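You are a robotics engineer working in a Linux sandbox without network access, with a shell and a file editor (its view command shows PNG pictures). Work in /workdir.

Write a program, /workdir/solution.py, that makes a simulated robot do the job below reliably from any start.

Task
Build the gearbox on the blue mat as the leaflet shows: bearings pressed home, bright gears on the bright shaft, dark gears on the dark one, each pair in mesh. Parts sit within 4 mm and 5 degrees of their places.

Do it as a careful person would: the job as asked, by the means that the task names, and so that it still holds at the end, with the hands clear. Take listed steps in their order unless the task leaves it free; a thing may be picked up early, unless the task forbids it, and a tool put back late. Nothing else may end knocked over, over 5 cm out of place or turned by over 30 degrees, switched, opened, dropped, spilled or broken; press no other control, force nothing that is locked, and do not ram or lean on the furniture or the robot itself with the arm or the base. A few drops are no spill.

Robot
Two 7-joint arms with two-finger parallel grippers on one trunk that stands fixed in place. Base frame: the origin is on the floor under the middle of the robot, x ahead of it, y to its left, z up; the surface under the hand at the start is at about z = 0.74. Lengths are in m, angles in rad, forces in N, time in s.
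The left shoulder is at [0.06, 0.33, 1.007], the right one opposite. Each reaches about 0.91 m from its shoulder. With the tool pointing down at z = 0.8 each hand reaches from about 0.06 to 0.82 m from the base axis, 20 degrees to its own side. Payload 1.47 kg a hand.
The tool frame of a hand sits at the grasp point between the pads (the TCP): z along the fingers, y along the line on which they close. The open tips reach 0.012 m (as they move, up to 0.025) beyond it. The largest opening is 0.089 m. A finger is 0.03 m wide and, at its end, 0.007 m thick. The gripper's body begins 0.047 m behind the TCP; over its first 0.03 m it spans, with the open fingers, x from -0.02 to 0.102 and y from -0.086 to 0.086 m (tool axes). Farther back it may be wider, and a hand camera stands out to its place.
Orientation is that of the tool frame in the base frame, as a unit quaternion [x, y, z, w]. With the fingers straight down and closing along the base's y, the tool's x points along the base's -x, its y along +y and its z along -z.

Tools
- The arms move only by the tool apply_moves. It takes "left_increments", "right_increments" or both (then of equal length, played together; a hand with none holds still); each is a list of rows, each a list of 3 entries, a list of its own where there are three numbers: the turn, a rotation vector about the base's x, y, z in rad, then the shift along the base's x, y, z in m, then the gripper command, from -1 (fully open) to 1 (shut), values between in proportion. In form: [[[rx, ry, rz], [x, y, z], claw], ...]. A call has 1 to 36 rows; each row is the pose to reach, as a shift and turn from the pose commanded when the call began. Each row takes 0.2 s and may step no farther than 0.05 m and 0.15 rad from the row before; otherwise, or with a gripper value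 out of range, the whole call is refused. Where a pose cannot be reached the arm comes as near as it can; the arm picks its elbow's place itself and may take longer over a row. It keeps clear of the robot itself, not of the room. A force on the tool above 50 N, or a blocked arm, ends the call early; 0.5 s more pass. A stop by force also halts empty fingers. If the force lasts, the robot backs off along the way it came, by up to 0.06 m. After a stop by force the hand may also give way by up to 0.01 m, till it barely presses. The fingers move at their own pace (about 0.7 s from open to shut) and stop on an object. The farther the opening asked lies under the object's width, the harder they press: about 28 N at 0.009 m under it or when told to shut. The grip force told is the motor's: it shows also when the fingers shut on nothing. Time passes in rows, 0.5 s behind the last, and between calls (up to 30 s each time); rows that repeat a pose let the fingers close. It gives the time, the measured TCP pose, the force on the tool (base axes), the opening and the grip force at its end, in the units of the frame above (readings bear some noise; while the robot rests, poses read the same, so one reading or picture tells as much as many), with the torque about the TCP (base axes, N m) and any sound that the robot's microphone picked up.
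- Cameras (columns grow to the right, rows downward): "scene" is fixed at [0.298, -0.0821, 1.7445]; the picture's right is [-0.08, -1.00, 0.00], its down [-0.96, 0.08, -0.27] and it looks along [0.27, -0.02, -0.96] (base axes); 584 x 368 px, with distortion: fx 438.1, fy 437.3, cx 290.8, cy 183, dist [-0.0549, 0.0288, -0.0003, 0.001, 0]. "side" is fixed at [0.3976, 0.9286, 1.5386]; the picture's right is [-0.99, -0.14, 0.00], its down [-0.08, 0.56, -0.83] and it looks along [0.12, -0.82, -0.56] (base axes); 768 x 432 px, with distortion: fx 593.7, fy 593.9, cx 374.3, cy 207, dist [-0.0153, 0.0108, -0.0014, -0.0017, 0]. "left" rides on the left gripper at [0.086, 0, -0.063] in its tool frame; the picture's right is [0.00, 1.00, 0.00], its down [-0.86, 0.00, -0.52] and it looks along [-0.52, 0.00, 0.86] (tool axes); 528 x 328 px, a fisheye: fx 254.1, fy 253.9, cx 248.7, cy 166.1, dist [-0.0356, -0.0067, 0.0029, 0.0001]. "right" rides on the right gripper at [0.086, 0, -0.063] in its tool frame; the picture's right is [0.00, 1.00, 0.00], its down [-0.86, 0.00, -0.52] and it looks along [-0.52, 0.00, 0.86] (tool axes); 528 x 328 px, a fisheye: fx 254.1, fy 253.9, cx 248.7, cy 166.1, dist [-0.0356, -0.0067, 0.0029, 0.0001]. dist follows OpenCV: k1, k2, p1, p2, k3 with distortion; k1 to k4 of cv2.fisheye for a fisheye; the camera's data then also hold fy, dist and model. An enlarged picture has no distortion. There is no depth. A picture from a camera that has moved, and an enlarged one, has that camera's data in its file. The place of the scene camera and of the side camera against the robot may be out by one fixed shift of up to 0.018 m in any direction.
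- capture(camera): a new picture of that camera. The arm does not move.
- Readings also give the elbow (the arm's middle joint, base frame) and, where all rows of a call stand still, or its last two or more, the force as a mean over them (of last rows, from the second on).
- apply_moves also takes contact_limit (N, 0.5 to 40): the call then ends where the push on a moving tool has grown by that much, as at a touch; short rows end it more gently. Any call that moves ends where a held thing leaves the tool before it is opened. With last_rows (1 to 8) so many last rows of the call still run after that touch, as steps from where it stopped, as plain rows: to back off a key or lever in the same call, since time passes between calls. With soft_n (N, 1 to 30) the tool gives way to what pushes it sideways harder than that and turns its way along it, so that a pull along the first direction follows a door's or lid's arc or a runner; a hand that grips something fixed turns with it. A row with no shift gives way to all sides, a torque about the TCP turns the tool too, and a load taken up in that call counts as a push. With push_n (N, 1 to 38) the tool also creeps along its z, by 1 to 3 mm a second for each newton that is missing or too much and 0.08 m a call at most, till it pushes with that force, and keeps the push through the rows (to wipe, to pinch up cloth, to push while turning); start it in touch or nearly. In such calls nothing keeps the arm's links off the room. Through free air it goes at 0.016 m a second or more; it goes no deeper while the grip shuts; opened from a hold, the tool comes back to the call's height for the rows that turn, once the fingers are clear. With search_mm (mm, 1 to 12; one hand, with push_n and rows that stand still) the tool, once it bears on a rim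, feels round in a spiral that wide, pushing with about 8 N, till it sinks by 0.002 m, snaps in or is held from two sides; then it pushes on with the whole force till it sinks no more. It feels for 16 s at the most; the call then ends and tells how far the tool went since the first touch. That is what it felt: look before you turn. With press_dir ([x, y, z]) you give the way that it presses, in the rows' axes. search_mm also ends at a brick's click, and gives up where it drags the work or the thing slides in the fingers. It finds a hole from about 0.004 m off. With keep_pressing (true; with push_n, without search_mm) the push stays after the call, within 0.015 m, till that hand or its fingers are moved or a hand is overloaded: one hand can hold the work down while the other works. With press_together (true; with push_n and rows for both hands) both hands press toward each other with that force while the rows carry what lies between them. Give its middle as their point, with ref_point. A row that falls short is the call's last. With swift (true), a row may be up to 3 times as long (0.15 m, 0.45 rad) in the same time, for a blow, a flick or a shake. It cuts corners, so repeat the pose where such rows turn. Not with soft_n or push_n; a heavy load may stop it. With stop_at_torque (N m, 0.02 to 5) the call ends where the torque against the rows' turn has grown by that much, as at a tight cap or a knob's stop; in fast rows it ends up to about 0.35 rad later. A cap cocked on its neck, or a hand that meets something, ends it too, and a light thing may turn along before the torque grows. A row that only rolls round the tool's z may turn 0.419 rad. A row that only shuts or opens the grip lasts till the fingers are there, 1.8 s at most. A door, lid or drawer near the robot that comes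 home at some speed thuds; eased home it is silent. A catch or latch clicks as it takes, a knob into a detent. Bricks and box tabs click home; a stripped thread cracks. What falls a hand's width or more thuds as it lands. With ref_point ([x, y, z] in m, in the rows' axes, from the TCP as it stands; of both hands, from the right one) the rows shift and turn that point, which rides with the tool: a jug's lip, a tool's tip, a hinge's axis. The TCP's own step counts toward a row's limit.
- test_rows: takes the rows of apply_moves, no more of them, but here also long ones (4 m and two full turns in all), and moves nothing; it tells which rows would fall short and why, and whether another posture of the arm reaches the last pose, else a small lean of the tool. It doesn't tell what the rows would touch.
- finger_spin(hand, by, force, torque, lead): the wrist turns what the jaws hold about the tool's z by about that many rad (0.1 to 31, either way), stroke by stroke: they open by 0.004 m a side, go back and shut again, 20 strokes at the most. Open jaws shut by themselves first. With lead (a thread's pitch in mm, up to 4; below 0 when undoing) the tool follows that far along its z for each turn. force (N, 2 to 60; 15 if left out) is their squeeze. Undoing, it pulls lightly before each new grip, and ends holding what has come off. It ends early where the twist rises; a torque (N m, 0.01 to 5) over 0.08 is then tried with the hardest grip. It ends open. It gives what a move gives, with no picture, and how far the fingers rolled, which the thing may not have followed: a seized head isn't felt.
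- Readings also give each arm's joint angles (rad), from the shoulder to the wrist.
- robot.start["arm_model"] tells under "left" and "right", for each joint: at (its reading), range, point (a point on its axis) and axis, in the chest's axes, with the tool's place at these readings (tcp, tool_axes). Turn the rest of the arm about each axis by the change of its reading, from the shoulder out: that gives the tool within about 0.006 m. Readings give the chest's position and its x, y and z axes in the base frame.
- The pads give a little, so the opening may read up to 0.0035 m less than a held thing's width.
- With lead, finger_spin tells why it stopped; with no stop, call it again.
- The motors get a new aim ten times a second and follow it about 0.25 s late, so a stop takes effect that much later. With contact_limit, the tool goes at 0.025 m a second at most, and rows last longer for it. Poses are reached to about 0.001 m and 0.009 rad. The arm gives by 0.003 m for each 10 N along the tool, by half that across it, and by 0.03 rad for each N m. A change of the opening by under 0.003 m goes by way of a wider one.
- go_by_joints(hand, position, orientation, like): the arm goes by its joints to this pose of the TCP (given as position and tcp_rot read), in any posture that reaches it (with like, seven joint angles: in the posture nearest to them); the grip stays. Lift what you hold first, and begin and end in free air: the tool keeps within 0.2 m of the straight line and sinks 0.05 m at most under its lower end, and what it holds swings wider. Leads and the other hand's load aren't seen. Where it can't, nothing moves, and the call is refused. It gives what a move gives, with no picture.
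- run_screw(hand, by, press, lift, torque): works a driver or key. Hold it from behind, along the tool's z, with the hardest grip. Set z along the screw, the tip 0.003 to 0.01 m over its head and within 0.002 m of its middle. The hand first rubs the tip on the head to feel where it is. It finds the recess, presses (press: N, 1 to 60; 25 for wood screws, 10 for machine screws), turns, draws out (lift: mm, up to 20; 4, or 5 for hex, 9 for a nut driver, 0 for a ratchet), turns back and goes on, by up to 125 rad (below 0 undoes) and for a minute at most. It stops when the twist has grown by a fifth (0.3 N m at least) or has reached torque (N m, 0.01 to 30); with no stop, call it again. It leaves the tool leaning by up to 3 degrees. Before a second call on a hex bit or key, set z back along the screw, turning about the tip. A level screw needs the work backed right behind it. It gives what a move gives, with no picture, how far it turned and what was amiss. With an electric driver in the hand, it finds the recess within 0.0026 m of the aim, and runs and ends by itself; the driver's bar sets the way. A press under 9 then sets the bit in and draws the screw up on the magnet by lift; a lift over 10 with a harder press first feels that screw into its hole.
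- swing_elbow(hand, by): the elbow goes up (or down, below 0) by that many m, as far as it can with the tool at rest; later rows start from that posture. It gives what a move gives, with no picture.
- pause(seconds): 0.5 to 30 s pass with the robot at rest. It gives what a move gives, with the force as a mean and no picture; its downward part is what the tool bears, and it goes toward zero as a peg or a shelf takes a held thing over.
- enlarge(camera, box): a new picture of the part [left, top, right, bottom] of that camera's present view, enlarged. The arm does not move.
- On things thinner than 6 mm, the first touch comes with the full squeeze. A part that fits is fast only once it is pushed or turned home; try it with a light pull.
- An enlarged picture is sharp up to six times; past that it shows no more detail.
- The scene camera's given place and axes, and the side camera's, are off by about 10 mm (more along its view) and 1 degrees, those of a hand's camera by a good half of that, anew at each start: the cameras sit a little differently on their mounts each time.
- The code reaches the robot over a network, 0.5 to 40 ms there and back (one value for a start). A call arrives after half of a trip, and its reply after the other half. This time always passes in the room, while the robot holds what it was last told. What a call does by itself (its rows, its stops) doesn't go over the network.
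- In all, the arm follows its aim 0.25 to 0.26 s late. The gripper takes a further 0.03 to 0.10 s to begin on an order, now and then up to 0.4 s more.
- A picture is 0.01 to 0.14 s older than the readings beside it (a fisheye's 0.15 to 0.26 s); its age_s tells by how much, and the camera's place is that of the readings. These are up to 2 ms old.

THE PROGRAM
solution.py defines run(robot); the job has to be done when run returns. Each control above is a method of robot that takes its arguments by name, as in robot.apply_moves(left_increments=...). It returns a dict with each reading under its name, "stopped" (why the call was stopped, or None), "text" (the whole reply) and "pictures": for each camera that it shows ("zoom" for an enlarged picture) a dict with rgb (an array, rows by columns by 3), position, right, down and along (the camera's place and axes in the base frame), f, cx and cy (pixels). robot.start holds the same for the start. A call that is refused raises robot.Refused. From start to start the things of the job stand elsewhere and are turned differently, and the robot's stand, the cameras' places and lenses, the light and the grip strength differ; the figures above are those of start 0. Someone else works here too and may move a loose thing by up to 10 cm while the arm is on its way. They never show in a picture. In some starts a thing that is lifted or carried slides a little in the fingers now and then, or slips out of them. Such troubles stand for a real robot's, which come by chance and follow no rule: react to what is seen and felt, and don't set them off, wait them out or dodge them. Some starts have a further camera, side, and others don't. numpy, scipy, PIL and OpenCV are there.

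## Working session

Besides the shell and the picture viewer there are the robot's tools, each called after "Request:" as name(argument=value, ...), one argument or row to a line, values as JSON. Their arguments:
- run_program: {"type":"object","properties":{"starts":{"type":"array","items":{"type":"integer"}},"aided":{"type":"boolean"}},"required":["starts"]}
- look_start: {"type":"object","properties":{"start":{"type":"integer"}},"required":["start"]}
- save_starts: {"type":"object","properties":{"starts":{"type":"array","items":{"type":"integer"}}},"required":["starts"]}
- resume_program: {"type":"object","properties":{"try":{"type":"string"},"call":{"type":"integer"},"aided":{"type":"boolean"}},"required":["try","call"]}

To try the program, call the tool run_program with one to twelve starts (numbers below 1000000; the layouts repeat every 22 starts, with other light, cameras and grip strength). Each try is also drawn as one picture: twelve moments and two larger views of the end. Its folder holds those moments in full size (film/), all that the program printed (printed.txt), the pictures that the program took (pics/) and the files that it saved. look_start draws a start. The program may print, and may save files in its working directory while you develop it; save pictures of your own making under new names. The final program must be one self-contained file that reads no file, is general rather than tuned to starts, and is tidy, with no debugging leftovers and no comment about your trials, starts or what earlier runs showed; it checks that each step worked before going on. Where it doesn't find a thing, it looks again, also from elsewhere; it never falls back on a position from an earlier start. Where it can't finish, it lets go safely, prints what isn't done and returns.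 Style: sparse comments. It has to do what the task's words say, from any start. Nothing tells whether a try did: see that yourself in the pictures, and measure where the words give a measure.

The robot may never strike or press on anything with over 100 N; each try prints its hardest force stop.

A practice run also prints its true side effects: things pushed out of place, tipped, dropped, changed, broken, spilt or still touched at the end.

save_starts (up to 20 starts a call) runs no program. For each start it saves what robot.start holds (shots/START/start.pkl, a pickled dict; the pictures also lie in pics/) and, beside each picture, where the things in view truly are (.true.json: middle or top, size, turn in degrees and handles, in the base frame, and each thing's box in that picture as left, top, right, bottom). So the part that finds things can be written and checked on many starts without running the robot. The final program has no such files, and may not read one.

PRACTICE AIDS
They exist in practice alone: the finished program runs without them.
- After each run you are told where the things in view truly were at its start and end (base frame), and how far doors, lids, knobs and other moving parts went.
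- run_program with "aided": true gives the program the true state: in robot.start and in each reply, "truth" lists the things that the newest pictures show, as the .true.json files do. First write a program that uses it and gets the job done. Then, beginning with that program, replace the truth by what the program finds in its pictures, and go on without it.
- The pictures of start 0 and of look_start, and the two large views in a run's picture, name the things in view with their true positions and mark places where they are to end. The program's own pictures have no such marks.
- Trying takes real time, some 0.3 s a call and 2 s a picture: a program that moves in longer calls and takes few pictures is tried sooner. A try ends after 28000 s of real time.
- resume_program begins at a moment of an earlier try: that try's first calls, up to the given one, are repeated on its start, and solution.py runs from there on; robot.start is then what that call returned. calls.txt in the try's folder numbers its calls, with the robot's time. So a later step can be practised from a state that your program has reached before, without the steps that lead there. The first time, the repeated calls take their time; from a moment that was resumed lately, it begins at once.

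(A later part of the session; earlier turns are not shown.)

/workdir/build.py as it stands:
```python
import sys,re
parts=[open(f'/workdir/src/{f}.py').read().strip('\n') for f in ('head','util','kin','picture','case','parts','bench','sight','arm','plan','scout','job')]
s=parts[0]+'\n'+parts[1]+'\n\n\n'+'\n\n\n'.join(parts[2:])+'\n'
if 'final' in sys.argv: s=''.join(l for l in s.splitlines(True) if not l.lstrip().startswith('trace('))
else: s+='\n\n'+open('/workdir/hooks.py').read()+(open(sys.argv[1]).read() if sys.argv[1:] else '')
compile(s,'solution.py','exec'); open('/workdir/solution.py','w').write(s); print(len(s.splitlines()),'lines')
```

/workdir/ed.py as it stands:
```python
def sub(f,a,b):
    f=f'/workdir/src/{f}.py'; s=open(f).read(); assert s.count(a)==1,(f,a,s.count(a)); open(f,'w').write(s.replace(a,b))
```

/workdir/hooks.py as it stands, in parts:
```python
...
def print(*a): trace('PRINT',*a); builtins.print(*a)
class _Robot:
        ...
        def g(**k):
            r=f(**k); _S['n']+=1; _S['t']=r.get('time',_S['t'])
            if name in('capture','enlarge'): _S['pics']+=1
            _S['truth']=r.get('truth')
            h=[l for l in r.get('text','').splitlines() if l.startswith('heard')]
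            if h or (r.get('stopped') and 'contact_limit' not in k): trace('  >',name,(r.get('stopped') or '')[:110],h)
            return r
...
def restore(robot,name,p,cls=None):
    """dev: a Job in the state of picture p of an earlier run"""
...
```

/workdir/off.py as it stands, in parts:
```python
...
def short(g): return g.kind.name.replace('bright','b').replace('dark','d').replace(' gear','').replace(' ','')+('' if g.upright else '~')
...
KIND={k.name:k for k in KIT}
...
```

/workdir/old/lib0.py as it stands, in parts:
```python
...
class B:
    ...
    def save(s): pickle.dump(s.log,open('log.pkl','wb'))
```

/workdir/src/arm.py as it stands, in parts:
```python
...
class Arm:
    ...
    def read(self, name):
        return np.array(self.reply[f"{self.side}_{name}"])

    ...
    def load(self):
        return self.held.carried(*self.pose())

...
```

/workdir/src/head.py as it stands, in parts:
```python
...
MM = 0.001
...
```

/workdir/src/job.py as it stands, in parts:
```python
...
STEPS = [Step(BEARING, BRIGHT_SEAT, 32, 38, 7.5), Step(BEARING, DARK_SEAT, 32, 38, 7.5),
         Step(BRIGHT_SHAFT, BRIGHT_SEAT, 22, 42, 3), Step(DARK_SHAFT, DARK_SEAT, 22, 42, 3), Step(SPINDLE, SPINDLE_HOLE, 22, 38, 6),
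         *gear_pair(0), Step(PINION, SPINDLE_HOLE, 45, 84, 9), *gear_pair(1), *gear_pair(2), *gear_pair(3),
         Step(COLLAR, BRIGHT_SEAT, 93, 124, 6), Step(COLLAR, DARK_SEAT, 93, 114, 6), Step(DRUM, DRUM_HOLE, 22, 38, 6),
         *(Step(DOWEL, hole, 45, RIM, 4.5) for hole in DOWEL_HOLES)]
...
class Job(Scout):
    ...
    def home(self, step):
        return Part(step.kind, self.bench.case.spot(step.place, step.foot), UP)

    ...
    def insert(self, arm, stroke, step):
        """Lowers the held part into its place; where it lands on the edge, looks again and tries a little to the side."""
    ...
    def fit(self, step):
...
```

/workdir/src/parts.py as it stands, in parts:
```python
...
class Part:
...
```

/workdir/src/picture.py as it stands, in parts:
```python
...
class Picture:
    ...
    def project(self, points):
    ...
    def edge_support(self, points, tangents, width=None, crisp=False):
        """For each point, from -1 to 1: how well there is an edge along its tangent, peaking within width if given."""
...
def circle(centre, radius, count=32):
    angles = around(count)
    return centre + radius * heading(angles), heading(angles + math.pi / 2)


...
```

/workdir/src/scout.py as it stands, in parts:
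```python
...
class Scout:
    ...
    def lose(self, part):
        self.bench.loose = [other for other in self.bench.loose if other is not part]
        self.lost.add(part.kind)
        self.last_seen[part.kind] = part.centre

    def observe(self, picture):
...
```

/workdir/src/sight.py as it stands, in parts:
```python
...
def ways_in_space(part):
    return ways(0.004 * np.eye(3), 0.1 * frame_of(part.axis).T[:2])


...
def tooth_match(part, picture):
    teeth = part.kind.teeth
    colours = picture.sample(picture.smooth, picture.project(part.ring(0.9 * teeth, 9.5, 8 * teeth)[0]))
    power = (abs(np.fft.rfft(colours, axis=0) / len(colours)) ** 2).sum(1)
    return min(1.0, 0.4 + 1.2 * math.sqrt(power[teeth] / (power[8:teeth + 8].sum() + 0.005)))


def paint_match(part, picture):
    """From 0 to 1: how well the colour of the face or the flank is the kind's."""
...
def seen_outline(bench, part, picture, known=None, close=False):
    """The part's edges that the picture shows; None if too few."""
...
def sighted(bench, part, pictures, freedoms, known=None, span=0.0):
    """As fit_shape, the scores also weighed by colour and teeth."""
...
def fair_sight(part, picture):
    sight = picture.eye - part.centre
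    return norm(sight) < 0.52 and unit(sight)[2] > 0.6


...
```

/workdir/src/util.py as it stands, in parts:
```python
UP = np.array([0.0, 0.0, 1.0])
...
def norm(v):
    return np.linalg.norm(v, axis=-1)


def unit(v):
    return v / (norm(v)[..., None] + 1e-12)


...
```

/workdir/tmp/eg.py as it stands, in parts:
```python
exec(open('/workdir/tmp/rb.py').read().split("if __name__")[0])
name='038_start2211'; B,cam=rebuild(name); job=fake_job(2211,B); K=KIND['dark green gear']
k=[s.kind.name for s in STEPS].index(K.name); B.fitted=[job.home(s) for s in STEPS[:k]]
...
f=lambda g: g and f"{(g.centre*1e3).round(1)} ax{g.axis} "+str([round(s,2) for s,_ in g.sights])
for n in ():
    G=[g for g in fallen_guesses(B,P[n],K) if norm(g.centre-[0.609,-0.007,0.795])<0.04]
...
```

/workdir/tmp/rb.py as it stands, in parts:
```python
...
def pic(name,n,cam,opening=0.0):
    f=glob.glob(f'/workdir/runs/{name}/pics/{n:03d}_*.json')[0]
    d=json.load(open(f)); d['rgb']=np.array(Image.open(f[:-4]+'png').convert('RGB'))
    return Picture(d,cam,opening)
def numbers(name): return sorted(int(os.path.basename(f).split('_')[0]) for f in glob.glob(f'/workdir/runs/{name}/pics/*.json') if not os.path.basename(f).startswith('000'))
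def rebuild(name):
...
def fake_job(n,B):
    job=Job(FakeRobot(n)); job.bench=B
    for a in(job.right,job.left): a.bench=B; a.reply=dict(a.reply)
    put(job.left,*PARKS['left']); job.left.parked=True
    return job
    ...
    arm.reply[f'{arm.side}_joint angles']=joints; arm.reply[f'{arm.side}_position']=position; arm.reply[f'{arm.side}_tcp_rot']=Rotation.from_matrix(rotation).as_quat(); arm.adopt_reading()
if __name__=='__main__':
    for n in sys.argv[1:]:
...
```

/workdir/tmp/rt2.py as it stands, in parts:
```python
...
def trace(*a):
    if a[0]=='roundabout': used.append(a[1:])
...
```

View /workdir/tmp/m.png

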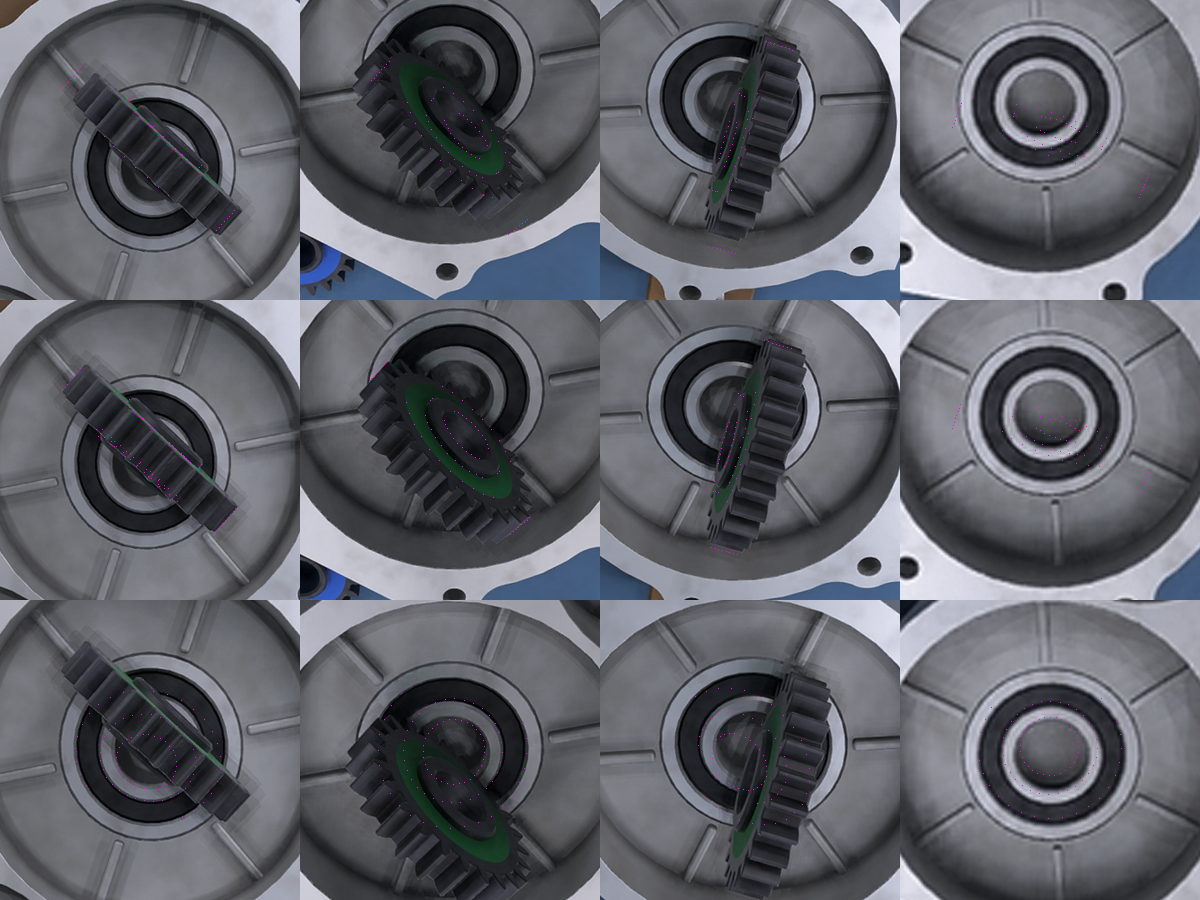

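```bash
cd /workdir && cat > tmp/e3.py <<'EOF'
import sys; sys.path.insert(0,'/workdir')
from ed import sub
sub('parts','''    marks += [(radius, kind.height - height, 0.77) for radius, height, _ in marks if not kind.long]
''','''    marks += [(kind.radius - 1.2, 10, 0.93)] * bool(kind.teeth)
    marks += [(radius, kind.height - height, max(least, 0.77)) for radius, height, least in marks if not kind.long]
''')
sub('sight','''    """From 0 to 1: how well the colour of the face or the flank is the kind's."""''','''    """From 0 to 1: how well the colour of the face or the flank is the kind's; None if the picture doesn't show it."""''')
sub('sight','''    return max(matches, default=0.6)
''','''    return max(matches, default=None)


def colour_score(part, pictures):
    toothed = part.kind.teeth and part.upright
    matches = [(paint_match(part, picture), picture) for picture in pictures]
    return np.mean([paint * (tooth_match(part, picture) if toothed else 1) for paint, picture in matches if paint is not None] or [0.6])
''')
sub('sight','''        toothed = part.kind.teeth and part.upright
        paint = np.mean([paint_match(part, each) * (tooth_match(part, each) if toothed else 1) for each in showing])
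''','''        paint = colour_score(part, showing)
''')
sub('sight','''        if fair_sight(guess, picture) and paint_match(guess, picture) > 0.15:''','''        if fair_sight(guess, picture) and paint_match(guess, picture) > 0.15:''')
sub('sight','''(0.3 + paint_match(guess, picture))''','''(0.3 + colour_score(guess, [picture]))''')
sub('sight','''    free = max(filter(None, fits), key=lambda fit: fit.score, default=None)
''','''    fits.append(sighted(bench, guess, pictures, ways_in_space(guess), known))
    free = max(filter(None, fits), key=lambda fit: fit.score, default=None)
''')
EOF
python tmp/e3.py;  sed -i 's/for n in ():/for n in (424,426,452,454):/' tmp/eg.py && timeout 500 python tmp/eg.py; ls tmp/*.py
```

```text
424 ['[592.4  -3.6 764.1] ax[0.19 0.98 0.1 ] []', '[630.8 -12.2 763.6] ax[-0.19 -0.97  0.14] []', '[584.2  -4.3 764.8] ax[-0.17 -0.97  0.14] []']
  -> [593.6  -5.1 768.5] ax[ 0.22  0.98 -0.04] [0.12] [593.6  -5.1 768.5] ax[ 0.22  0.98 -0.04] [0.12]
  -> None None
  -> [587.   -3.8 780.7] ax[ 0.15  0.99 -0.02] [0.24, 0.16] [587.   -3.8 780.7] ax[ 0.15  0.99 -0.02] [0.22, 0.14]
426 ['[630.2  -8.9 781.9] ax[0.04 1.   0.03] []']
  -> None None
452 ['[630.4  -9.  763.4] ax[0.14 0.98 0.13] []', '[593.3  -2.2 763.8] ax[0.15 0.98 0.13] []']
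  -> [624.5  -8.6 784.5] ax[0.13 0.99 0.01] [0.17, 0.21] [624.5  -8.6 784.5] ax[0.13 0.99 0.01] [0.15, 0.2]
  -> [598.6  -2.  791.1] ax[-0.18 -0.62  0.77] [0.0, 0.0, 0.0, 0.0] [598.6  -2.  791.1] ax[-0.18 -0.62  0.77] [-0.0, -0.0, -0.0, -0.0]
454 ['[609.9  -5.6 795. ] ax[0.19 0.97 0.17] []', '[601.6 -21.2 774.7] ax[-0.49 -0.76  0.44] []', '[640.4 -15.3 816.8] ax[-0.82  0.25 -0.51] []']
  -> [609.8  -5.5 795.3] ax[0.13 0.99 0.06] [0.57, 0.19, 0.37, 0.25] [609.8  -5.5 795.3] ax[0.13 0.99 0.06] [0.51, 0.13, 0.31, 0.19]
  -> [602.3 -21.4 776. ] ax[-0.33 -0.94  0.06] [0.0, 0.16, 0.06, 0.13] [602.3 -21.4 776. ] ax[-0.33 -0.94  0.06] [-0.08, 0.08, -0.02, 0.06]
  -> [652.9 -32.4 795. ] ax[ 0.82 -0.32  0.48] [0.13, 0.09, 0.03, 0.04] [652.9 -32.4 795. ] ax[ 0.82 -0.32  0.48] [0.1, 0.05, -0.0, 0.01]
shape [609.3  -7.  794.6] ax[ 0.13  0.99 -0.01] [0.13, 0.15, 0.46] [None, None, None]
placed [609.3  -6.9 794.7] ax[-0.13 -0.99  0.02] [0.16, 0.3, 0.43] [609.3  -6.9 794.7] ax[-0.13 -0.99  0.02] [0.1, 0.23, 0.36]
gaps -0.0067826702189696915 -0.0067826702189696915
shape [609.4  -7.1 794.5] ax[ 0.21  0.98 -0.01] [0.19, 0.18, 0.25] [None, None, None]
placed [609.4  -7.1 794.5] ax[ 0.21  0.98 -0.01] [0.12, 0.11, 0.15] [609.4  -7.1 794.5] ax[ 0.21  0.98 -0.01] [0.07, 0.06, 0.1]
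gaps -0.006798043350039943 -0.006798043350039943
shape [609.1  -7.  795. ] ax[0.01 1.   0.  ] [0.07, 0.14, 0.05] [None, 1.0, None]
placed [609.1  -7.  795. ] ax[0.01 1.   0.  ] [0.07, 0.14, 0.05] [609.1  -7.  795. ] ax[0.01 1.   0.  ] [0.03, 0.1, 0.01]
gaps -0.006648513572116016 -0.006648513572116016
tmp/a.py
tmp/bg.py
tmp/drop.py
tmp/dv.py
tmp/e1.py
tmp/e2.py
tmp/e3.py
tmp/eg.py
tmp/f.py
tmp/fc.py
tmp/ft.py
tmp/ld.py
tmp/n1.py
tmp/n2.py
tmp/n3.py
tmp/n4.py
tmp/n5.py
tmp/n6.py
tmp/near.py
tmp/p.py
tmp/pd.py
tmp/pk.py
tmp/pl.py
tmp/pr.py
tmp/q.py
tmp/rad.py
tmp/rb.py
tmp/rect.py
tmp/rect2.py
tmp/rf.py
tmp/rl.py
tmp/rt.py
tmp/rt2.py
tmp/sl.py
tmp/sum.py
tmp/t.py
tmp/t2.py
tmp/t3.py
tmp/tr.py
tmp/unused.py
tmp/v.py
tmp/x1.py
tmp/x_dow.py
tmp/x_drag.py
tmp/x_drag2.py
tmp/x_peck.py
tmp/x_rub.py
```

```bash
cd /workdir && cat > tmp/eg2.py <<'EOF'
exec(open('/workdir/tmp/rb.py').read().split("if __name__")[0])
name='038_start2211'; B,cam=rebuild(name); job=fake_job(2211,B); K=KIND['dark green gear']
k=[s.kind.name for s in STEPS].index(K.name); B.fitted=[job.home(s) for s in STEPS[:k]]
P={n:pic(name,n,cam,0.02) for n in (424,426,452,454,457,459,461)}
def sup(p,g,n=500):
    q=p.project(g.centre); s=30*MM*p.focus[0]/norm(p.eye-g.centre); h=n//2; k=h/s
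    im=cv2.warpAffine((np.sqrt(p.rgb/255)*255).astype(np.uint8),np.array([[k,0,h-k*q[0]],[0,k,h-k*q[1]]]),(n,n),flags=cv2.INTER_CUBIC)
    pts,tan,sides=seen_outline(B,g,p); S=p.edge_support(pts,tan,0.0007)
    for u,v in zip((p.project(pts)-q)*k+h,S): cv2.circle(im,tuple(map(int,u.round())),2,(0,255,0) if v>0.5 else (255,255,0) if v>0.15 else (255,0,0),-1)
    cv2.putText(im,' '.join(f'{S[sides==i].mean():.2f}({(sides==i).sum()})' for i in range(4) if (sides==i).any()),(2,16),0,0.55,(0,255,255)); return im
ax=unit(np.array([0.12,0.99,-0.03])); g=Part(K,np.array([0.6096,-0.0071,0.7953])-ax*0.006,ax)
ims=[sup(P[n],g) for n in (457,459,461,424,426,454)]
Image.fromarray(np.vstack([np.hstack(ims[:3]),np.hstack(ims[3:])])).save('/workdir/tmp/m.png')
EOF
timeout 500 python tmp/eg2.py
```

```text
(no output)
```

View /workdir/tmp/m.png

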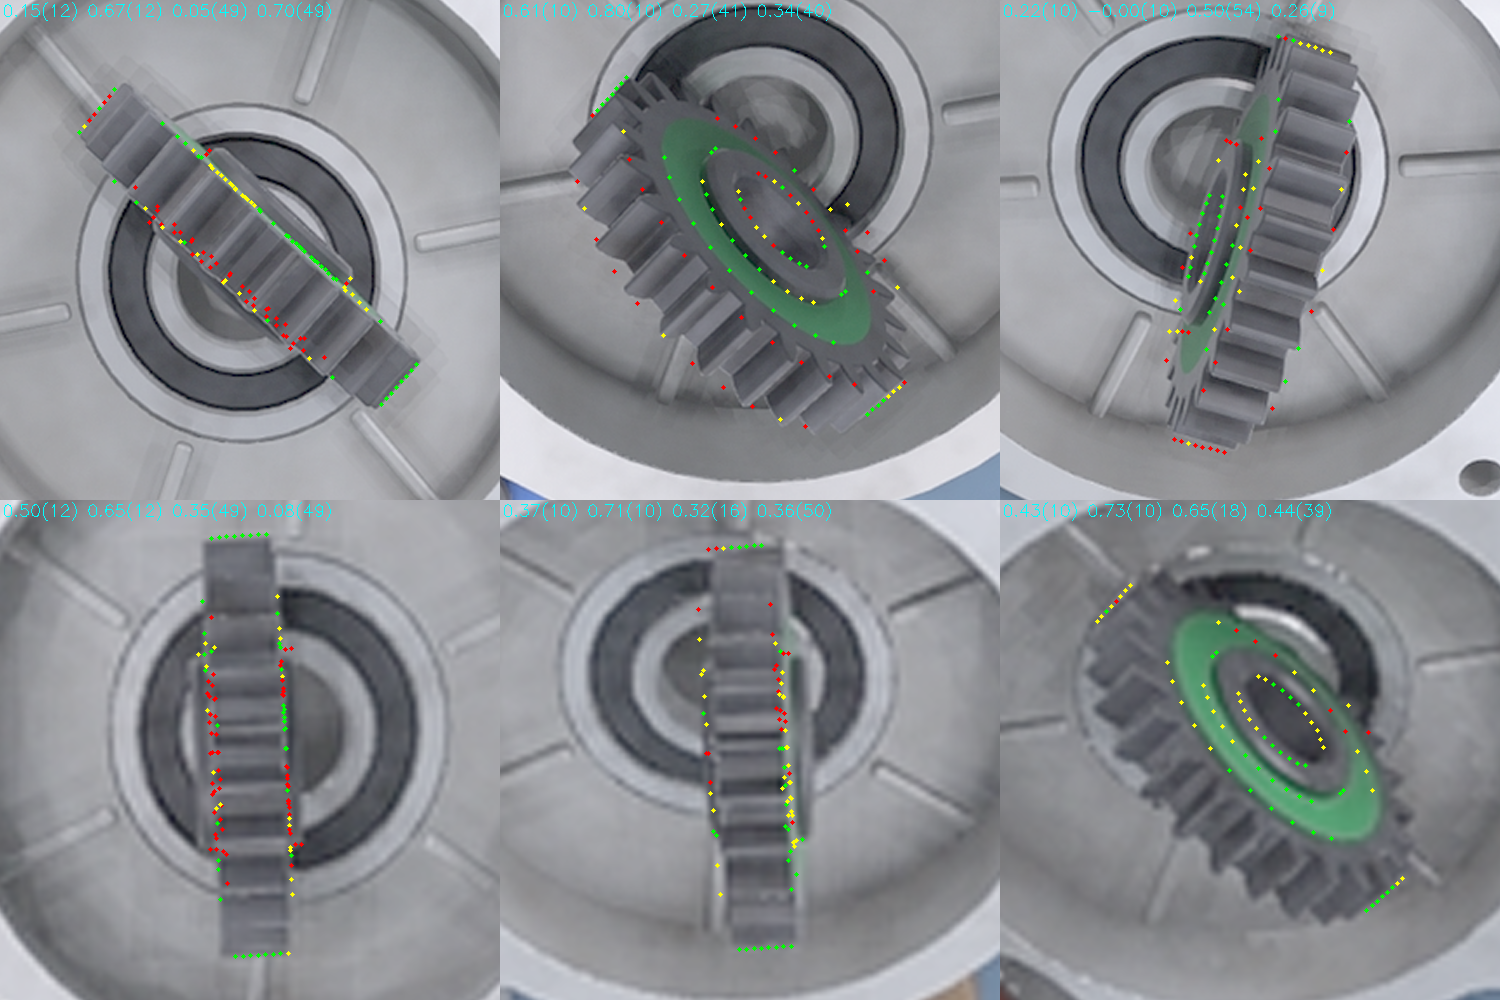

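```bash
cd /workdir && cat > tmp/e4.py <<'EOF'
import sys; sys.path.insert(0,'/workdir')
from ed import sub
sub('parts','''(kind.radius - 1.2, 10, 0.93)''','''(kind.radius - 1.2, 10, 0.96)''')
sub('parts','''        side = np.where(''','''        shown &= kind.slender or math.sin(angle) < 0.98 or norm(points[:, :2]) > kind.radius - 1.5
        side = np.where(''')
sub('arm','''        costs = 3 * (1 + rays[:, 2]) + norm(positions - self.position) + 0.1 * norm(rotations[..., 0] - self.rotation[:, 0])
''','''        face = UP if without is None or without.kind.slender else without.axis
        costs = 3 * (1 - abs(rays @ face)) + norm(positions - self.position) + 0.1 * norm(rotations[..., 0] - self.rotation[:, 0])
''')
EOF
python tmp/e4.py;  timeout 500 python tmp/eg.py; timeout 500 python tmp/eg2.py
```

```text
424 ['[595.   -2.8 785.5] ax[0.19 0.98 0.11] []', '[629.  -12.1 763.5] ax[-0.19 -0.97  0.14] []']
  -> [596.1  -4.8 793. ] ax[ 0.06 -0.38  0.92] [0.0, 0.0, 0.0, 0.0] [596.1  -4.8 793. ] ax[ 0.06 -0.38  0.92] [-0.05, -0.05, -0.05, -0.05]
  -> None None
426 ['[630.2  -8.9 781.9] ax[0.04 1.   0.03] []', '[624.2  -6.9 804.5] ax[0.04 1.   0.02] []']
  -> [630.5 -10.6 780.7] ax[ 0.13  0.99 -0.05] [0.23, 0.12, 0.1, 0.17] [630.5 -10.6 780.7] ax[ 0.13  0.99 -0.05] [0.23, 0.12, 0.1, 0.17]
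  -> None None
452 ['[630.  -11.6 763.4] ax[-0.15 -0.98  0.12] []', '[607.2   2.1 804.9] ax[-0.98 -0.17  0.14] []', '[610.9 -18.9 804.8] ax[ 0.98 -0.14  0.11] []']
  -> None None
  -> None None
  -> None None
454 ['[609.9  -5.6 795. ] ax[0.19 0.97 0.17] []', '[601.6 -21.2 774.7] ax[-0.49 -0.76  0.44] []', '[640.4 -15.3 816.8] ax[-0.82  0.25 -0.51] []', '[576.5 -26.1 796.7] ax[0.74 0.63 0.22] []']
  -> [609.7  -6.2 795.1] ax[0.14 0.99 0.02] [0.65, 0.49, 0.45, 0.43] [609.7  -6.2 795.1] ax[0.14 0.99 0.02] [0.58, 0.43, 0.39, 0.37]
  -> [600.8 -22.4 773.8] ax[-0.49 -0.71  0.5 ] [0.0, 0.0, 0.0, 0.0] [600.8 -22.4 773.8] ax[-0.49 -0.71  0.5 ] [0.0, 0.0, 0.0, 0.0]
  -> None None
  -> [576.9 -25.7 796.8] ax[0.77 0.6  0.23] [0.08, 0.0, 0.02, 0.02] [576.9 -25.7 796.8] ax[0.77 0.6  0.23] [0.04, -0.03, -0.01, -0.02]
shape [609.3  -6.7 794.6] ax[0.13 0.99 0.  ] [0.05, 0.16, 0.46] [None, None, None]
placed [609.3  -6.7 794.6] ax[0.13 0.99 0.  ] [0.03, 0.09, 0.28] [609.3  -6.7 794.6] ax[0.13 0.99 0.  ] [-0.03, 0.04, 0.22]
gaps -0.006854825427291736 -0.006854825427291736
shape [609.3  -7.4 794.3] ax[ 0.24  0.97 -0.02] [0.18, 0.25, 0.2] [None, None, None]
placed [609.3  -7.4 794.3] ax[ 0.24  0.97 -0.02] [0.11, 0.15, 0.12] [609.3  -7.4 794.3] ax[ 0.24  0.97 -0.02] [0.07, 0.11, 0.08]
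gaps -0.007136593508003411 -0.007136593508003411
shape [609.2  -6.6 794.8] ax[-0.    1.    0.01] [0.02, 0.16, 0.14] [None, 1.0, None]
placed [609.2  -6.6 794.8] ax[-0.    1.    0.01] [0.02, 0.16, 0.14] [609.2  -6.6 794.8] ax[-0.    1.    0.01] [-0.01, 0.12, 0.1]
gaps -0.006839760390197707 -0.006839760390197707
```

View /workdir/tmp/m.png

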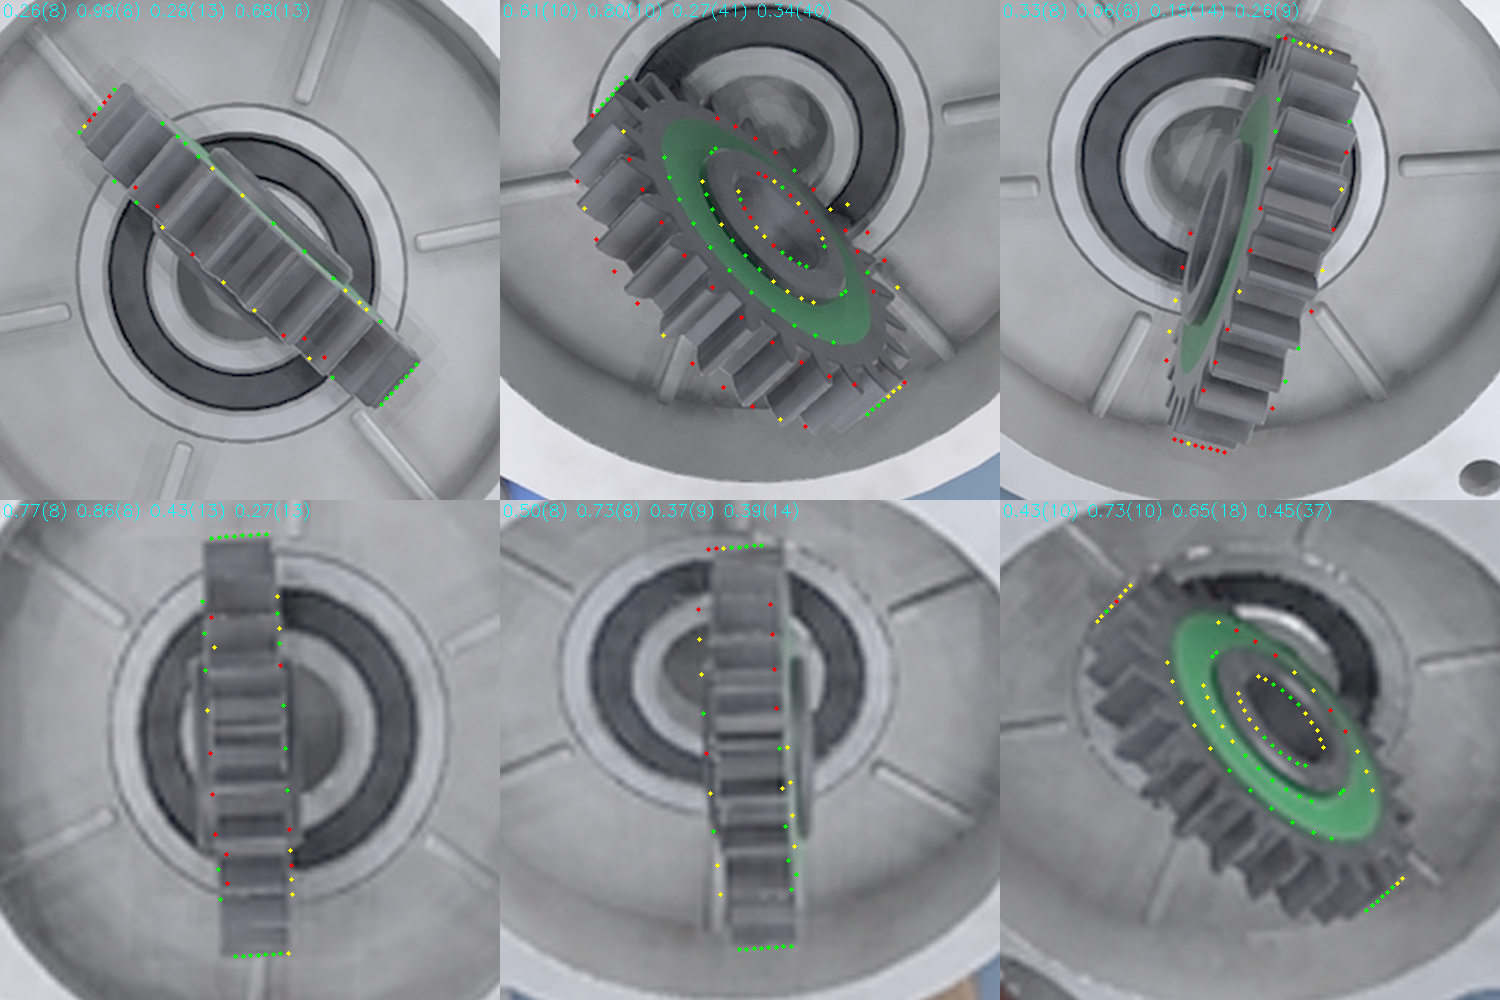

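```bash
cd /workdir && cat tmp/drop.py; cat tmp/x_drag2.py | head -40; sed -n 370,380p runs/038_start2211/calls.txt
```

```text
def run(robot):
    job=Job(_Robot(robot)); job.failures=[]
    try:
        job.find_bench()
        for picture in job.recent: job.observe(picture)
        job.search(job.wanted(),None,12); job.bench.surveyed=True
        job.bench.loose=[g for g in job.bench.loose if g.sure and g.upright]
        order=[2,3,4,16,17,18,0,1,14,15,5,8]; used=[]
        for k in order:
            st=STEPS[k]; trace('STEP',st.kind.name)
            try:
                parts=[g for g in job.bench.loose if g.kind==st.kind and g.sure]
                if not parts: continue
                part=parts[0]; plan=job.plan(part,st)
                if plan is None or plan.arm is job.left: continue
                arm=plan.arm
                try: job.pick(part,plan)
                except Trouble as t:
                    trace('TROUBLE',t)
                    if arm.held is None: continue
                spot=at_height(arm.load().foot,TABLE+0.012); arm.set_opening(plan.pick.opening); arm.held=None; arm.slide(np.zeros(3),np.zeros(3),np.zeros(3),np.zeros(3))
                arm.slide(0.03*UP); arm.set_opening(0.0); eyes=[]; n0=_S['pics']
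                for _ in range(2):
                    p=arm.view(spot,0.14,0.3,eyes)
                    if p: eyes.append(p.eye)
                T=_S['truth'] or []; T=T.get('things',T) if isinstance(T,dict) else T
                word=st.kind.name.replace(' gear','-').split()[-1] if 'shaft' not in st.kind.name else st.kind.name
                T=[t for t in T if word in t['name'] and (not st.kind.teeth or 'bright' in t['name'])]
                t=min(T,key=lambda t:norm(t['centre']-spot)) if T else None
                if t and norm(t['centre']-spot)<0.25:
                    for _ in range(2):
                        p=arm.view(np.array(t['centre']),0.095,0.25,eyes)
                        if p: eyes.append(p.eye)
                trace('DROP',st.kind.name,n0+1,_S['pics'],spot*1e3,t and (t['name'],t['centre'],t['tilt'],t['yaw']))
            except (Trouble,robot.Refused) as t: trace('TROUBLE',t)
    except Exception: trace('EXC',traceback.format_exc())
import os
def _mode():
    for k in range(99):
        try: os.close(os.open(f'/workdir/tmp/lock{k}',os.O_CREAT|os.O_EXCL)); return k
        except FileExistsError: pass
def _tr(c):
    T=_S.get('truth'); T=T.get('things',T) if isinstance(T,dict) else T
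    t=min(T,key=lambda t:norm(t['centre']-c)); return np.array(t['centre']),t
def _stroke(job,c,top,theta,way,along,lat,press,length,pitch=0):
    arm=job.use(job.right); best=None
    for yaw in (theta,theta+math.pi):
        R=hand_rotation(yaw%6.283,pitch if yaw==theta else -pitch)
        p=at_height(c,top)+along*MM*heading(theta)+lat*MM*heading(theta+math.pi/2)+tip_length(0.0)*UP
        j,cost=arm.stroke(p,R,0.05)
        if j is not None and (best is None or cost<best.cost): best=Stroke(cost,p,R,j,0.05,0.0,None,None)
    arm.set_opening(0.0)
    if not arm.hover_height or norm(arm.rotation-best.rotation).max()>0.01: arm.hover(best)
    arm.picture(c,0.05); down=best.position-arm.pose()[0]
    s=arm.slide(at_height(down,0),(down[2]+0.004)*UP,(-0.008*UP,0.001),contact_limit=2)
    z=(arm.read('position')-best.position)*1e3
    arm.slide((-press*MM*UP,0.001),(length*MM*heading(way),0.001),np.zeros(3),np.zeros(3))
    f=arm.read('ft_force'); arm.picture(c,0.05); c1,t1=_tr(c)
    arm.back_to_hover((0.004*UP,0.001)); arm.picture(c,0.06); c2,t2=_tr(c)
    trace('STROKE th%.0f way%.0f al%.0f lat%.0f press%.1f len%.0f pitch%.2f'%(math.degrees(theta),math.degrees(way),along,lat,press,length,pitch),'touch',bool(s),z,'F',f,'under',(c1-c)*1e3,t1.get('tilt'),'after',(c2-c)*1e3,t2.get('tilt'),t2.get('turn'))
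    return c2,t2
def _run(robot):
    mode=_mode()%4; job=Job(robot); job.survey(); B=job.bench; r=math.radians
    ds=sorted(job.usable(DOWEL),key=lambda p:-p.centre[1]); top=ds[0].at(20)[2]; press=(1.0,1.5,0.7,2.0)[mode]
    job.observe(job.look_at(ds[0])); c=ds[0].centre; B.loose.remove(ds[0])
    for k in range(3):
        c,t=_stroke(job,c,top,r(45),r(35 if k==0 else 0),6,3.5 if k==0 else 0,press,8) if k==0 else _stroke(job,c,top,r(20),r(10),6,0,press,8)
        if t.get('tilt',0)>20: break
    job.observe(job.look_at(ds[1])); c=ds[1].centre; B.loose=[p for p in B.loose if p.kind is not DOWEL]
    for th,way,al,lat,pitch in ((0,0,6,3.5,0),(0,180,-6,0,0),(0,20,0,0,0),(0,180,-8,3.5,0),(90,0,0,0,0),(0,180,0,0,0)):
        c,t=_stroke(job,c,top,r(th+10),r(way+10),al,lat,press,8,pitch)
        if t.get('tilt',0)>20: break
    if t.get('tilt',0)<20: c,t=_stroke(job,c,top,r(100),r(100),11,0,1.5,18)
    if t.get('tilt',0)>20:
        trace('lying',t)
        for way,al in ((0,0),(180,-4),(0,6)):
370 653.6 s go_by_joints
371 654.8 s go_by_joints
372 656.0 s go_by_joints
373 657.3 s go_by_joints
374 658.5 s go_by_joints
375 659.8 s go_by_joints
376 660.5 s apply_moves
377 661.8 s go_by_joints
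378 662.1 s enlarge
379 666.9 s go_by_joints
380 667.2 s enlarge
```

```bash
cd /workdir && cat > tmp/mk.py <<'EOF'
exec(open('/workdir/tmp/rb.py').read().split("if __name__")[0])
name='038_start2211'; B,cam=rebuild(name); job=fake_job(2211,B); K=KIND['dark green gear']
k=[s.kind.name for s in STEPS].index(K.name); N=numbers(name)
for n in N[2:16]: job.observe(pic(name,n,cam))
rest=[s.kind for s in STEPS[k+1:]]
B.loose=[g for g in B.loose if g.kind in rest and g.sure]; print([(short(g),g.foot) for g in B.loose])
B.fitted=[job.home(s) for s in STEPS[:k]]
e=dict(arm='right',mount=cam.mount,grey=cam.grey,frames=[f.pose for f in(B.case,B.mat,B.leaflet,B.rack)],loose=[(g.kind.name,g.foot,g.axis,g.sights) for g in B.loose],fitted=[(g.kind.name,g.foot,g.axis,()) for g in B.fitted],held=None)
os.makedirs('/workdir/runs/fake_start2211',exist_ok=True); pickle.dump(e,open('/workdir/runs/fake_start2211/pics.pkl','wb'))
pickle.dump([dict(json.load(open(glob.glob(f'/workdir/runs/{name}/pics/{n:03d}_*.json')[0])),rgb=pic(name,n,cam).rgb) for n in N[2:7]],open('/workdir/runs/fake_start2211/earlier.pkl','wb'))
EOF
timeout 500 python tmp/mk.py; cat > tmp/x_res.py <<'EOF'
def run(robot):
    try:
        job=restore(robot,'fake_start2211',1); job.earlier=[Picture(d,job.right.camera) for d in pickle.load(open('/workdir/runs/fake_start2211/earlier.pkl','rb'))]
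        job.let_go=Part(job.todo[0].kind,job.right.position-0.02*UP,UP); job.lose(job.let_go)
        job.fit(job.todo[0])
    except Exception: trace('EXC',traceback.format_exc()); builtins.print(traceback.format_exc()[-600:])
EOF
python build.py tmp/x_res.py
```

```text
[('bblue', array([ 0.43, -0.03,  0.74])), ('collar', array([ 0.61, -0.36,  0.74])), ('dowel', array([ 0.5 , -0.15,  0.74])), ('dblue', array([0.62, 0.08, 0.74])), ('collar', array([ 0.51, -0.2 ,  0.74])), ('dowel', array([ 0.55, -0.41,  0.74])), ('shiftdrum', array([ 0.55, -0.31,  0.74]))]
2424 lines
```

Request:
resume_program(
  try="038_start2211",
  call=376,
  aided=true,
)

```text
start 2211: the program ran to its end; ended at 1170 s after 176 calls; force stops 0; side effects: none; picture: runs/039_start2211/film.png
truly, at the start (base frame, m): long bright shaft middle [0.733, -0.225, 0.796], turned -88.0 degrees; dark shaft middle [0.735, -0.271, 0.791], turned -88.0 degrees; short yellow-plated spindle middle [0.739, -0.129, 0.771], turned -149.0 degrees; shift drum middle [0.548, -0.316, 0.782], turned -146.0 degrees; bronze thrust collar middle [0.512, -0.204, 0.744], turned -87.0 degrees; hollow dowel middle [0.546, -0.412, 0.75], turned 95.0 degrees; bronze thrust collar middle [0.607, -0.358, 0.744], turned 13.0 degrees; hollow dowel middle [0.507, -0.157, 0.75], turned -167.0 degrees; bright red-ringed gear middle [0.519, -0.077, 0.746], turned 156.0 degrees; dark red-ringed gear middle [0.406, 0.065, 0.746], turned -20.0 degrees; bright yellow-ringed gear middle [0.777, 0.267, 0.746], turned 22.0 degrees; dark yellow-ringed gear middle [0.499, 0.061, 0.746], turned -129.0 degrees; bright green-ringed gear middle [0.683, 0.108, 0.746], turned 36.0 degrees; dark green-ringed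 gear middle [0.452, 0.279, 0.746], turned 150.0 degrees; bright blue-ringed gear middle [0.43, -0.034, 0.746], turned -127.0 degrees; dark blue-ringed gear middle [0.608, 0.078, 0.746], turned -1.0 degrees
truly, at the end (base frame, m): long bright shaft middle [0.604, -0.08, 0.813], turned -88.0 degrees; dark shaft middle [0.604, -0.12, 0.808], turned -85.0 degrees; short yellow-plated spindle middle [0.631, -0.158, 0.793], turned -135.0 degrees; shift drum middle [0.548, -0.316, 0.782], turned -146.0 degrees; bronze thrust collar middle [0.512, -0.204, 0.744], turned -87.0 degrees; hollow dowel middle [0.546, -0.412, 0.75], turned 95.0 degrees; bronze thrust collar middle [0.607, -0.358, 0.744], turned 13.0 degrees; hollow dowel middle [0.507, -0.157, 0.75], turned -167.0 degrees; bright red-ringed gear middle [0.603, -0.08, 0.791], turned -163.0 degrees; dark red-ringed gear middle [0.604, -0.119, 0.791], turned 46.0 degrees; bright yellow-ringed gear middle [0.604, -0.079, 0.803], turned 25.0 degrees; dark yellow-ringed gear middle [0.604, -0.119, 0.803], turned -121.0 degrees; bright green-ringed gear middle [0.604, -0.08, 0.815], turned 81.0 degrees; dark green-ringed gear middle [0.604, -0.12, 0.815], turned -136.0 degrees; bright blue-ringed gear middle [0.43, -0.034, 0.746], turned -127.0 degrees; dark blue-ringed gear middle [0.608, 0.078, 0.746], turned -1.0 degrees
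The dark green gear: it was not found.
The dark green gear: it was not found.
```

```bash
cd /workdir && cut -c1-330 runs/039_start2211/log.txt | grep -v ' loose ' | head -150
```

```text
0s #0 p0 STEP dark green gear 0
0s #0 p0 search 0 1.00 ['dark green gear'] 0
662s #2 p1 search 1 0.57 ['dark green gear'] 0
667s #4 p2 search 2 0.49 ['dark green gear'] 0
667s #4 p2 combed
667s #4 p2 combed
684s #6 p3 search 3 0.38 ['dark green gear'] 0
684s #6 p3 combed dgreen@[605.7 -76.6 817.1]ax[ 0.02 -0.13  0.99] s0.16x2
694s #8 p4 search 4 0.32 ['dark green gear'] 0
694s #8 p4 combed
700s #10 p5 search 5 0.26 ['dark green gear'] 0
700s #10 p5 combed
705s #12 p6 search 6 0.22 ['dark green gear'] 0
705s #12 p6 combed
713s #15 p7 search 7 0.18 ['dark green gear'] 0
713s #15 p7 combed
713s #15 p7 search 8 0.18 ['dark green gear'] 0
720s #17 p8 search 9 0.15 ['dark green gear'] 0
720s #17 p8 combed
746s #25 p11 calibrated left [604.97 -80.91 739.86   4.93] [11 11 11] [-1.39  2.65 -4.23 -3.95  4.72 -0.92]
750s #27 p12 search 10 0.11 ['dark green gear'] 0
750s #27 p12 combed
759s #30 p13 search 11 0.10 ['dark green gear'] 0
759s #30 p13 combed
766s #32 p14 search 0 1.00 ['dark green gear'] 0
768s #34 p15 search 1 0.57 ['dark green gear'] 0
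773s #36 p16 search 2 0.48 ['dark green gear'] 0
773s #36 p16 combed
773s #36 p16 combed dgreen~@[603.3 -79.5 826.7]ax[-0.13  0.77  0.62] s0.27x2
790s #38 p17 search 3 0.39 ['dark green gear'] 0
790s #38 p17 combed
800s #40 p18 search 4 0.33 ['dark green gear'] 0
800s #40 p18 combed
807s #42 p19 search 5 0.28 ['dark green gear'] 0
807s #42 p19 combed
818s #45 p20 search 6 0.23 ['dark green gear'] 0
818s #45 p20 combed
825s #48 p21 search 7 0.19 ['dark green gear'] 0
825s #48 p21 combed
830s #50 p22 search 8 0.15 ['dark green gear'] 0
830s #50 p22 combed
837s #52 p23 search 9 0.13 ['dark green gear'] 0
837s #52 p23 combed dgreen~@[ 630.3 -183.   780.3]ax[ 0.08 -0.98 -0.2 ] s-0.16x2
837s #52 p23 search 10 0.12 ['dark green gear'] 0
837s #52 p23 search 11 0.12 ['dark green gear'] 0
845s #54 p24 search 12 0.10 ['dark green gear'] 0
845s #54 p24 combed
853s #57 p25 search 13 0.09 ['dark green gear'] 0
853s #57 p25 combed
861s #60 p26 search 14 0.08 ['dark green gear'] 0
861s #60 p26 combed
867s #62 p27 search 15 0.07 ['dark green gear'] 0
867s #62 p27 combed
867s #62 p27 search 16 0.07 ['dark green gear'] 0
867s #62 p27 search 17 0.06 ['dark green gear'] 0
867s #62 p27 search 18 0.06 ['dark green gear'] 0
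867s #62 p27 search 19 0.06 ['dark green gear'] 0
872s #64 p28 PRINT The dark green gear: it was not found.
872s #64 p28 STEP dark green gear 1
872s #64 p28 search 0 1.00 ['dark green gear'] 0
875s #66 p29 search 1 0.57 ['dark green gear'] 0
880s #68 p30 search 2 0.48 ['dark green gear'] 0
880s #68 p30 combed
880s #68 p30 combed dgreen~@[603.6 -80.6 826.8]ax[0.49 0.37 0.79] s0.32x2
892s #70 p31 search 3 0.39 ['dark green gear'] 0
892s #70 p31 combed
901s #72 p32 search 4 0.31 ['dark green gear'] 0
901s #72 p32 combed
910s #75 p33 search 5 0.26 ['dark green gear'] 0
910s #75 p33 combed
917s #78 p34 search 6 0.22 ['dark green gear'] 0
917s #78 p34 combed
922s #80 p35 search 7 0.20 ['dark green gear'] 0
922s #80 p35 combed dgreen~@[604.1 -80.5 825.9]ax[-0.42  0.73  0.53] s0.21x2
934s #82 p36 search 8 0.16 ['dark green gear'] 0
934s #82 p36 combed
940s #84 p37 search 9 0.13 ['dark green gear'] 0
940s #84 p37 combed
947s #86 p38 search 10 0.11 ['dark green gear'] 0
947s #86 p38 combed
947s #86 p38 search 11 0.10 ['dark green gear'] 0
954s #88 p39 search 12 0.09 ['dark green gear'] 0
954s #88 p39 combed
954s #88 p39 search 13 0.08 ['dark green gear'] 0
958s #90 p40 search 14 0.08 ['dark green gear'] 0
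958s #90 p40 combed
958s #90 p40 search 15 0.07 ['dark green gear'] 0
967s #92 p41 search 16 0.07 ['dark green gear'] 0
967s #92 p41 combed dgreen~@[ 643.1 -185.4  774.7]ax[-0.24  0.97  0.01] s-0.01x2
977s #94 p42 search 17 0.06 ['dark green gear'] 0
977s #94 p42 combed
977s #94 p42 search 18 0.05 ['dark green gear'] 0
977s #94 p42 search 19 0.05 ['dark green gear'] 0
987s #97 p43 PRINT The dark green gear: it was not found.
987s #97 p43 STEP dark green gear 2
987s #97 p43 search 0 1.00 ['dark green gear'] 0
993s #100 p44 search 1 0.57 ['dark green gear'] 0
998s #102 p45 search 2 0.48 ['dark green gear'] 0
998s #102 p45 combed
998s #102 p45 combed
1016s #104 p46 search 3 0.39 ['dark green gear'] 0
1016s #104 p46 combed
1026s #106 p47 search 4 0.32 ['dark green gear'] 0
1026s #106 p47 combed
1033s #109 p48 search 5 0.27 ['dark green gear'] 0
1033s #109 p48 combed
1040s #112 p49 search 6 0.22 ['dark green gear'] 0
1040s #112 p49 combed
1047s #114 p50 search 7 0.18 ['dark green gear'] 0
1047s #114 p50 combed
1052s #116 p51 search 8 0.15 ['dark green gear'] 0
1052s #116 p51 combed
1059s #118 p52 search 9 0.13 ['dark green gear'] 0
1059s #118 p52 combed dgreen~@[609.6  -6.2 795.8]ax[0.15 0.99 0.03] s0.20x4 dgreen~@[602.2 -78.9 823.7]ax[ 0.77 -0.08  0.64] s0.18x4
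1059s #118 p52 search 10 0.12 ['dark green gear'] 0
1069s #120 p53 search 11 0.10 ['dark green gear'] 0
1069s #120 p53 combed
1082s #126 p56 examined dgreen~@[609.6  -6.2 795.8]ax[0.15 0.99 0.03] s0.20x4 -> dgreen~@[609.5  -6.3 795.8]ax[0.13 0.99 0.03] s0.26x3 dgreen~@[609.5  -6.2 795.2]ax[-0.14 -0.99  0.  ] s0.54x3
1092s #132 p59 examined dgreen~@[609.5  -6.2 795.2]ax[-0.14 -0.99  0.  ] s0.47x3 -> dgreen~@[609.5  -6.5 795.2]ax[-0.14 -0.99  0.  ] s0.43x3 dgreen~@[609.5  -6.4 795.5]ax[-0.13 -0.99  0.01] s0.46x3
1092s #132 p59 plan dgreen~@[609.5  -6.4 795.5]ax[-0.13 -0.99  0.01] s0.46x3 right c5.2 [c1.3 yaw4.58 p-0.36 o56 d0.0] [c2.0 yaw4.71 p0.50 o51 d0.0] held[-4.  0. 24.] p1.20 out[0. 0.] to [479.  57. 754.] t0.70
1107s #135 p60 hover dgreen~@[609.6  -6.7 795.5]ax[-0.14 -0.99  0.01] s0.31x1 [ 0.08 -0.3   0.  ]
1107s #135 p60 joints [ 0.2  -0.04 -0.26 -0.    0.17  0.01 -0.1 ] [ 0.2   0.62  0.31  1.73  0.21  0.62 -1.16]
1112s #136 p60 short [ 2.76 -1.89 -0.65] [ 0.2   0.63  0.32  1.72  0.2   0.63 -1.15]
1114s #138 p60 gripped 45.90 46.40 [-0.3  0.3  0.4] [ 0.19  0.63  0.32  1.71  0.2   0.63 -1.16]
1114s #139 p61 held [-0.59 -0.    0.89] look 0.49 [-0.44  0.12 -0.12] 0.36
1126s #146 p62 load 0.49 0.46 0.44 [-0.21 -0.09  0.25] 0.15
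1130s #147 p62 lowered False 0.00 [-0.07  1.1  -1.79] [-0.97 -1.23  1.25]
1135s #149 p62 STEP dark green gear 3
1139s #153 p64 plan dgreen@[480.5  60.  746.2] s0.90x2 right c0.1 [c0.0 yaw6.15 p-0.00 o56 d0.0] [c0.1 yaw4.97 p-0.00 o51 d0.0] held[ 0.  0. 26.] p0.00 out[0. 0.] to [ 605. -119.  809.] t0.00
1143s #156 p65 hover dgreen@[480.5  60.1 746.2] s0.79x1 [-0.    0.11  0.  ]
1143s #156 p65 joints [-0.06  0.    0.07 -0.   -0.05  0.    0.03] [ 0.69  0.61  0.06  1.8  -0.06  0.73 -2.23]
1147s #158 p65 gripped 46.40 46.40 [-0.4  0.8  0.3] [ 0.71  0.61  0.04  1.8  -0.04  0.73 -2.24]
1147s #159 p66   truth dark green-ringed gear [ 1.36 -1.68 -0.28] tilt 0
1147s #159 p66 held [ 0.18  0.   -0.49] look 0.81 [-0.71  0.07  0.07] -0.05
1158s #168 p67 load 0.81 0.84 0.85 [-0.03 -0.01  0.05] -0.03
1160s #170 p68 case offset [-0.21 -0.35  0.36 -0.79] 144 0.98
1164s #171 p68 lowered False 0.00 [0.53 1.49 0.4 ] [-0.34 -1.48  0.35]
1169s #174 p69 case offset [ 0.06  0.18 -0.15 -0.89] 168 0.97
1169s #174 p69 above dgreen@[ 604.8 -119.2  815.2] s0.71x1 [-0.14 -0.65 -0.01]
```

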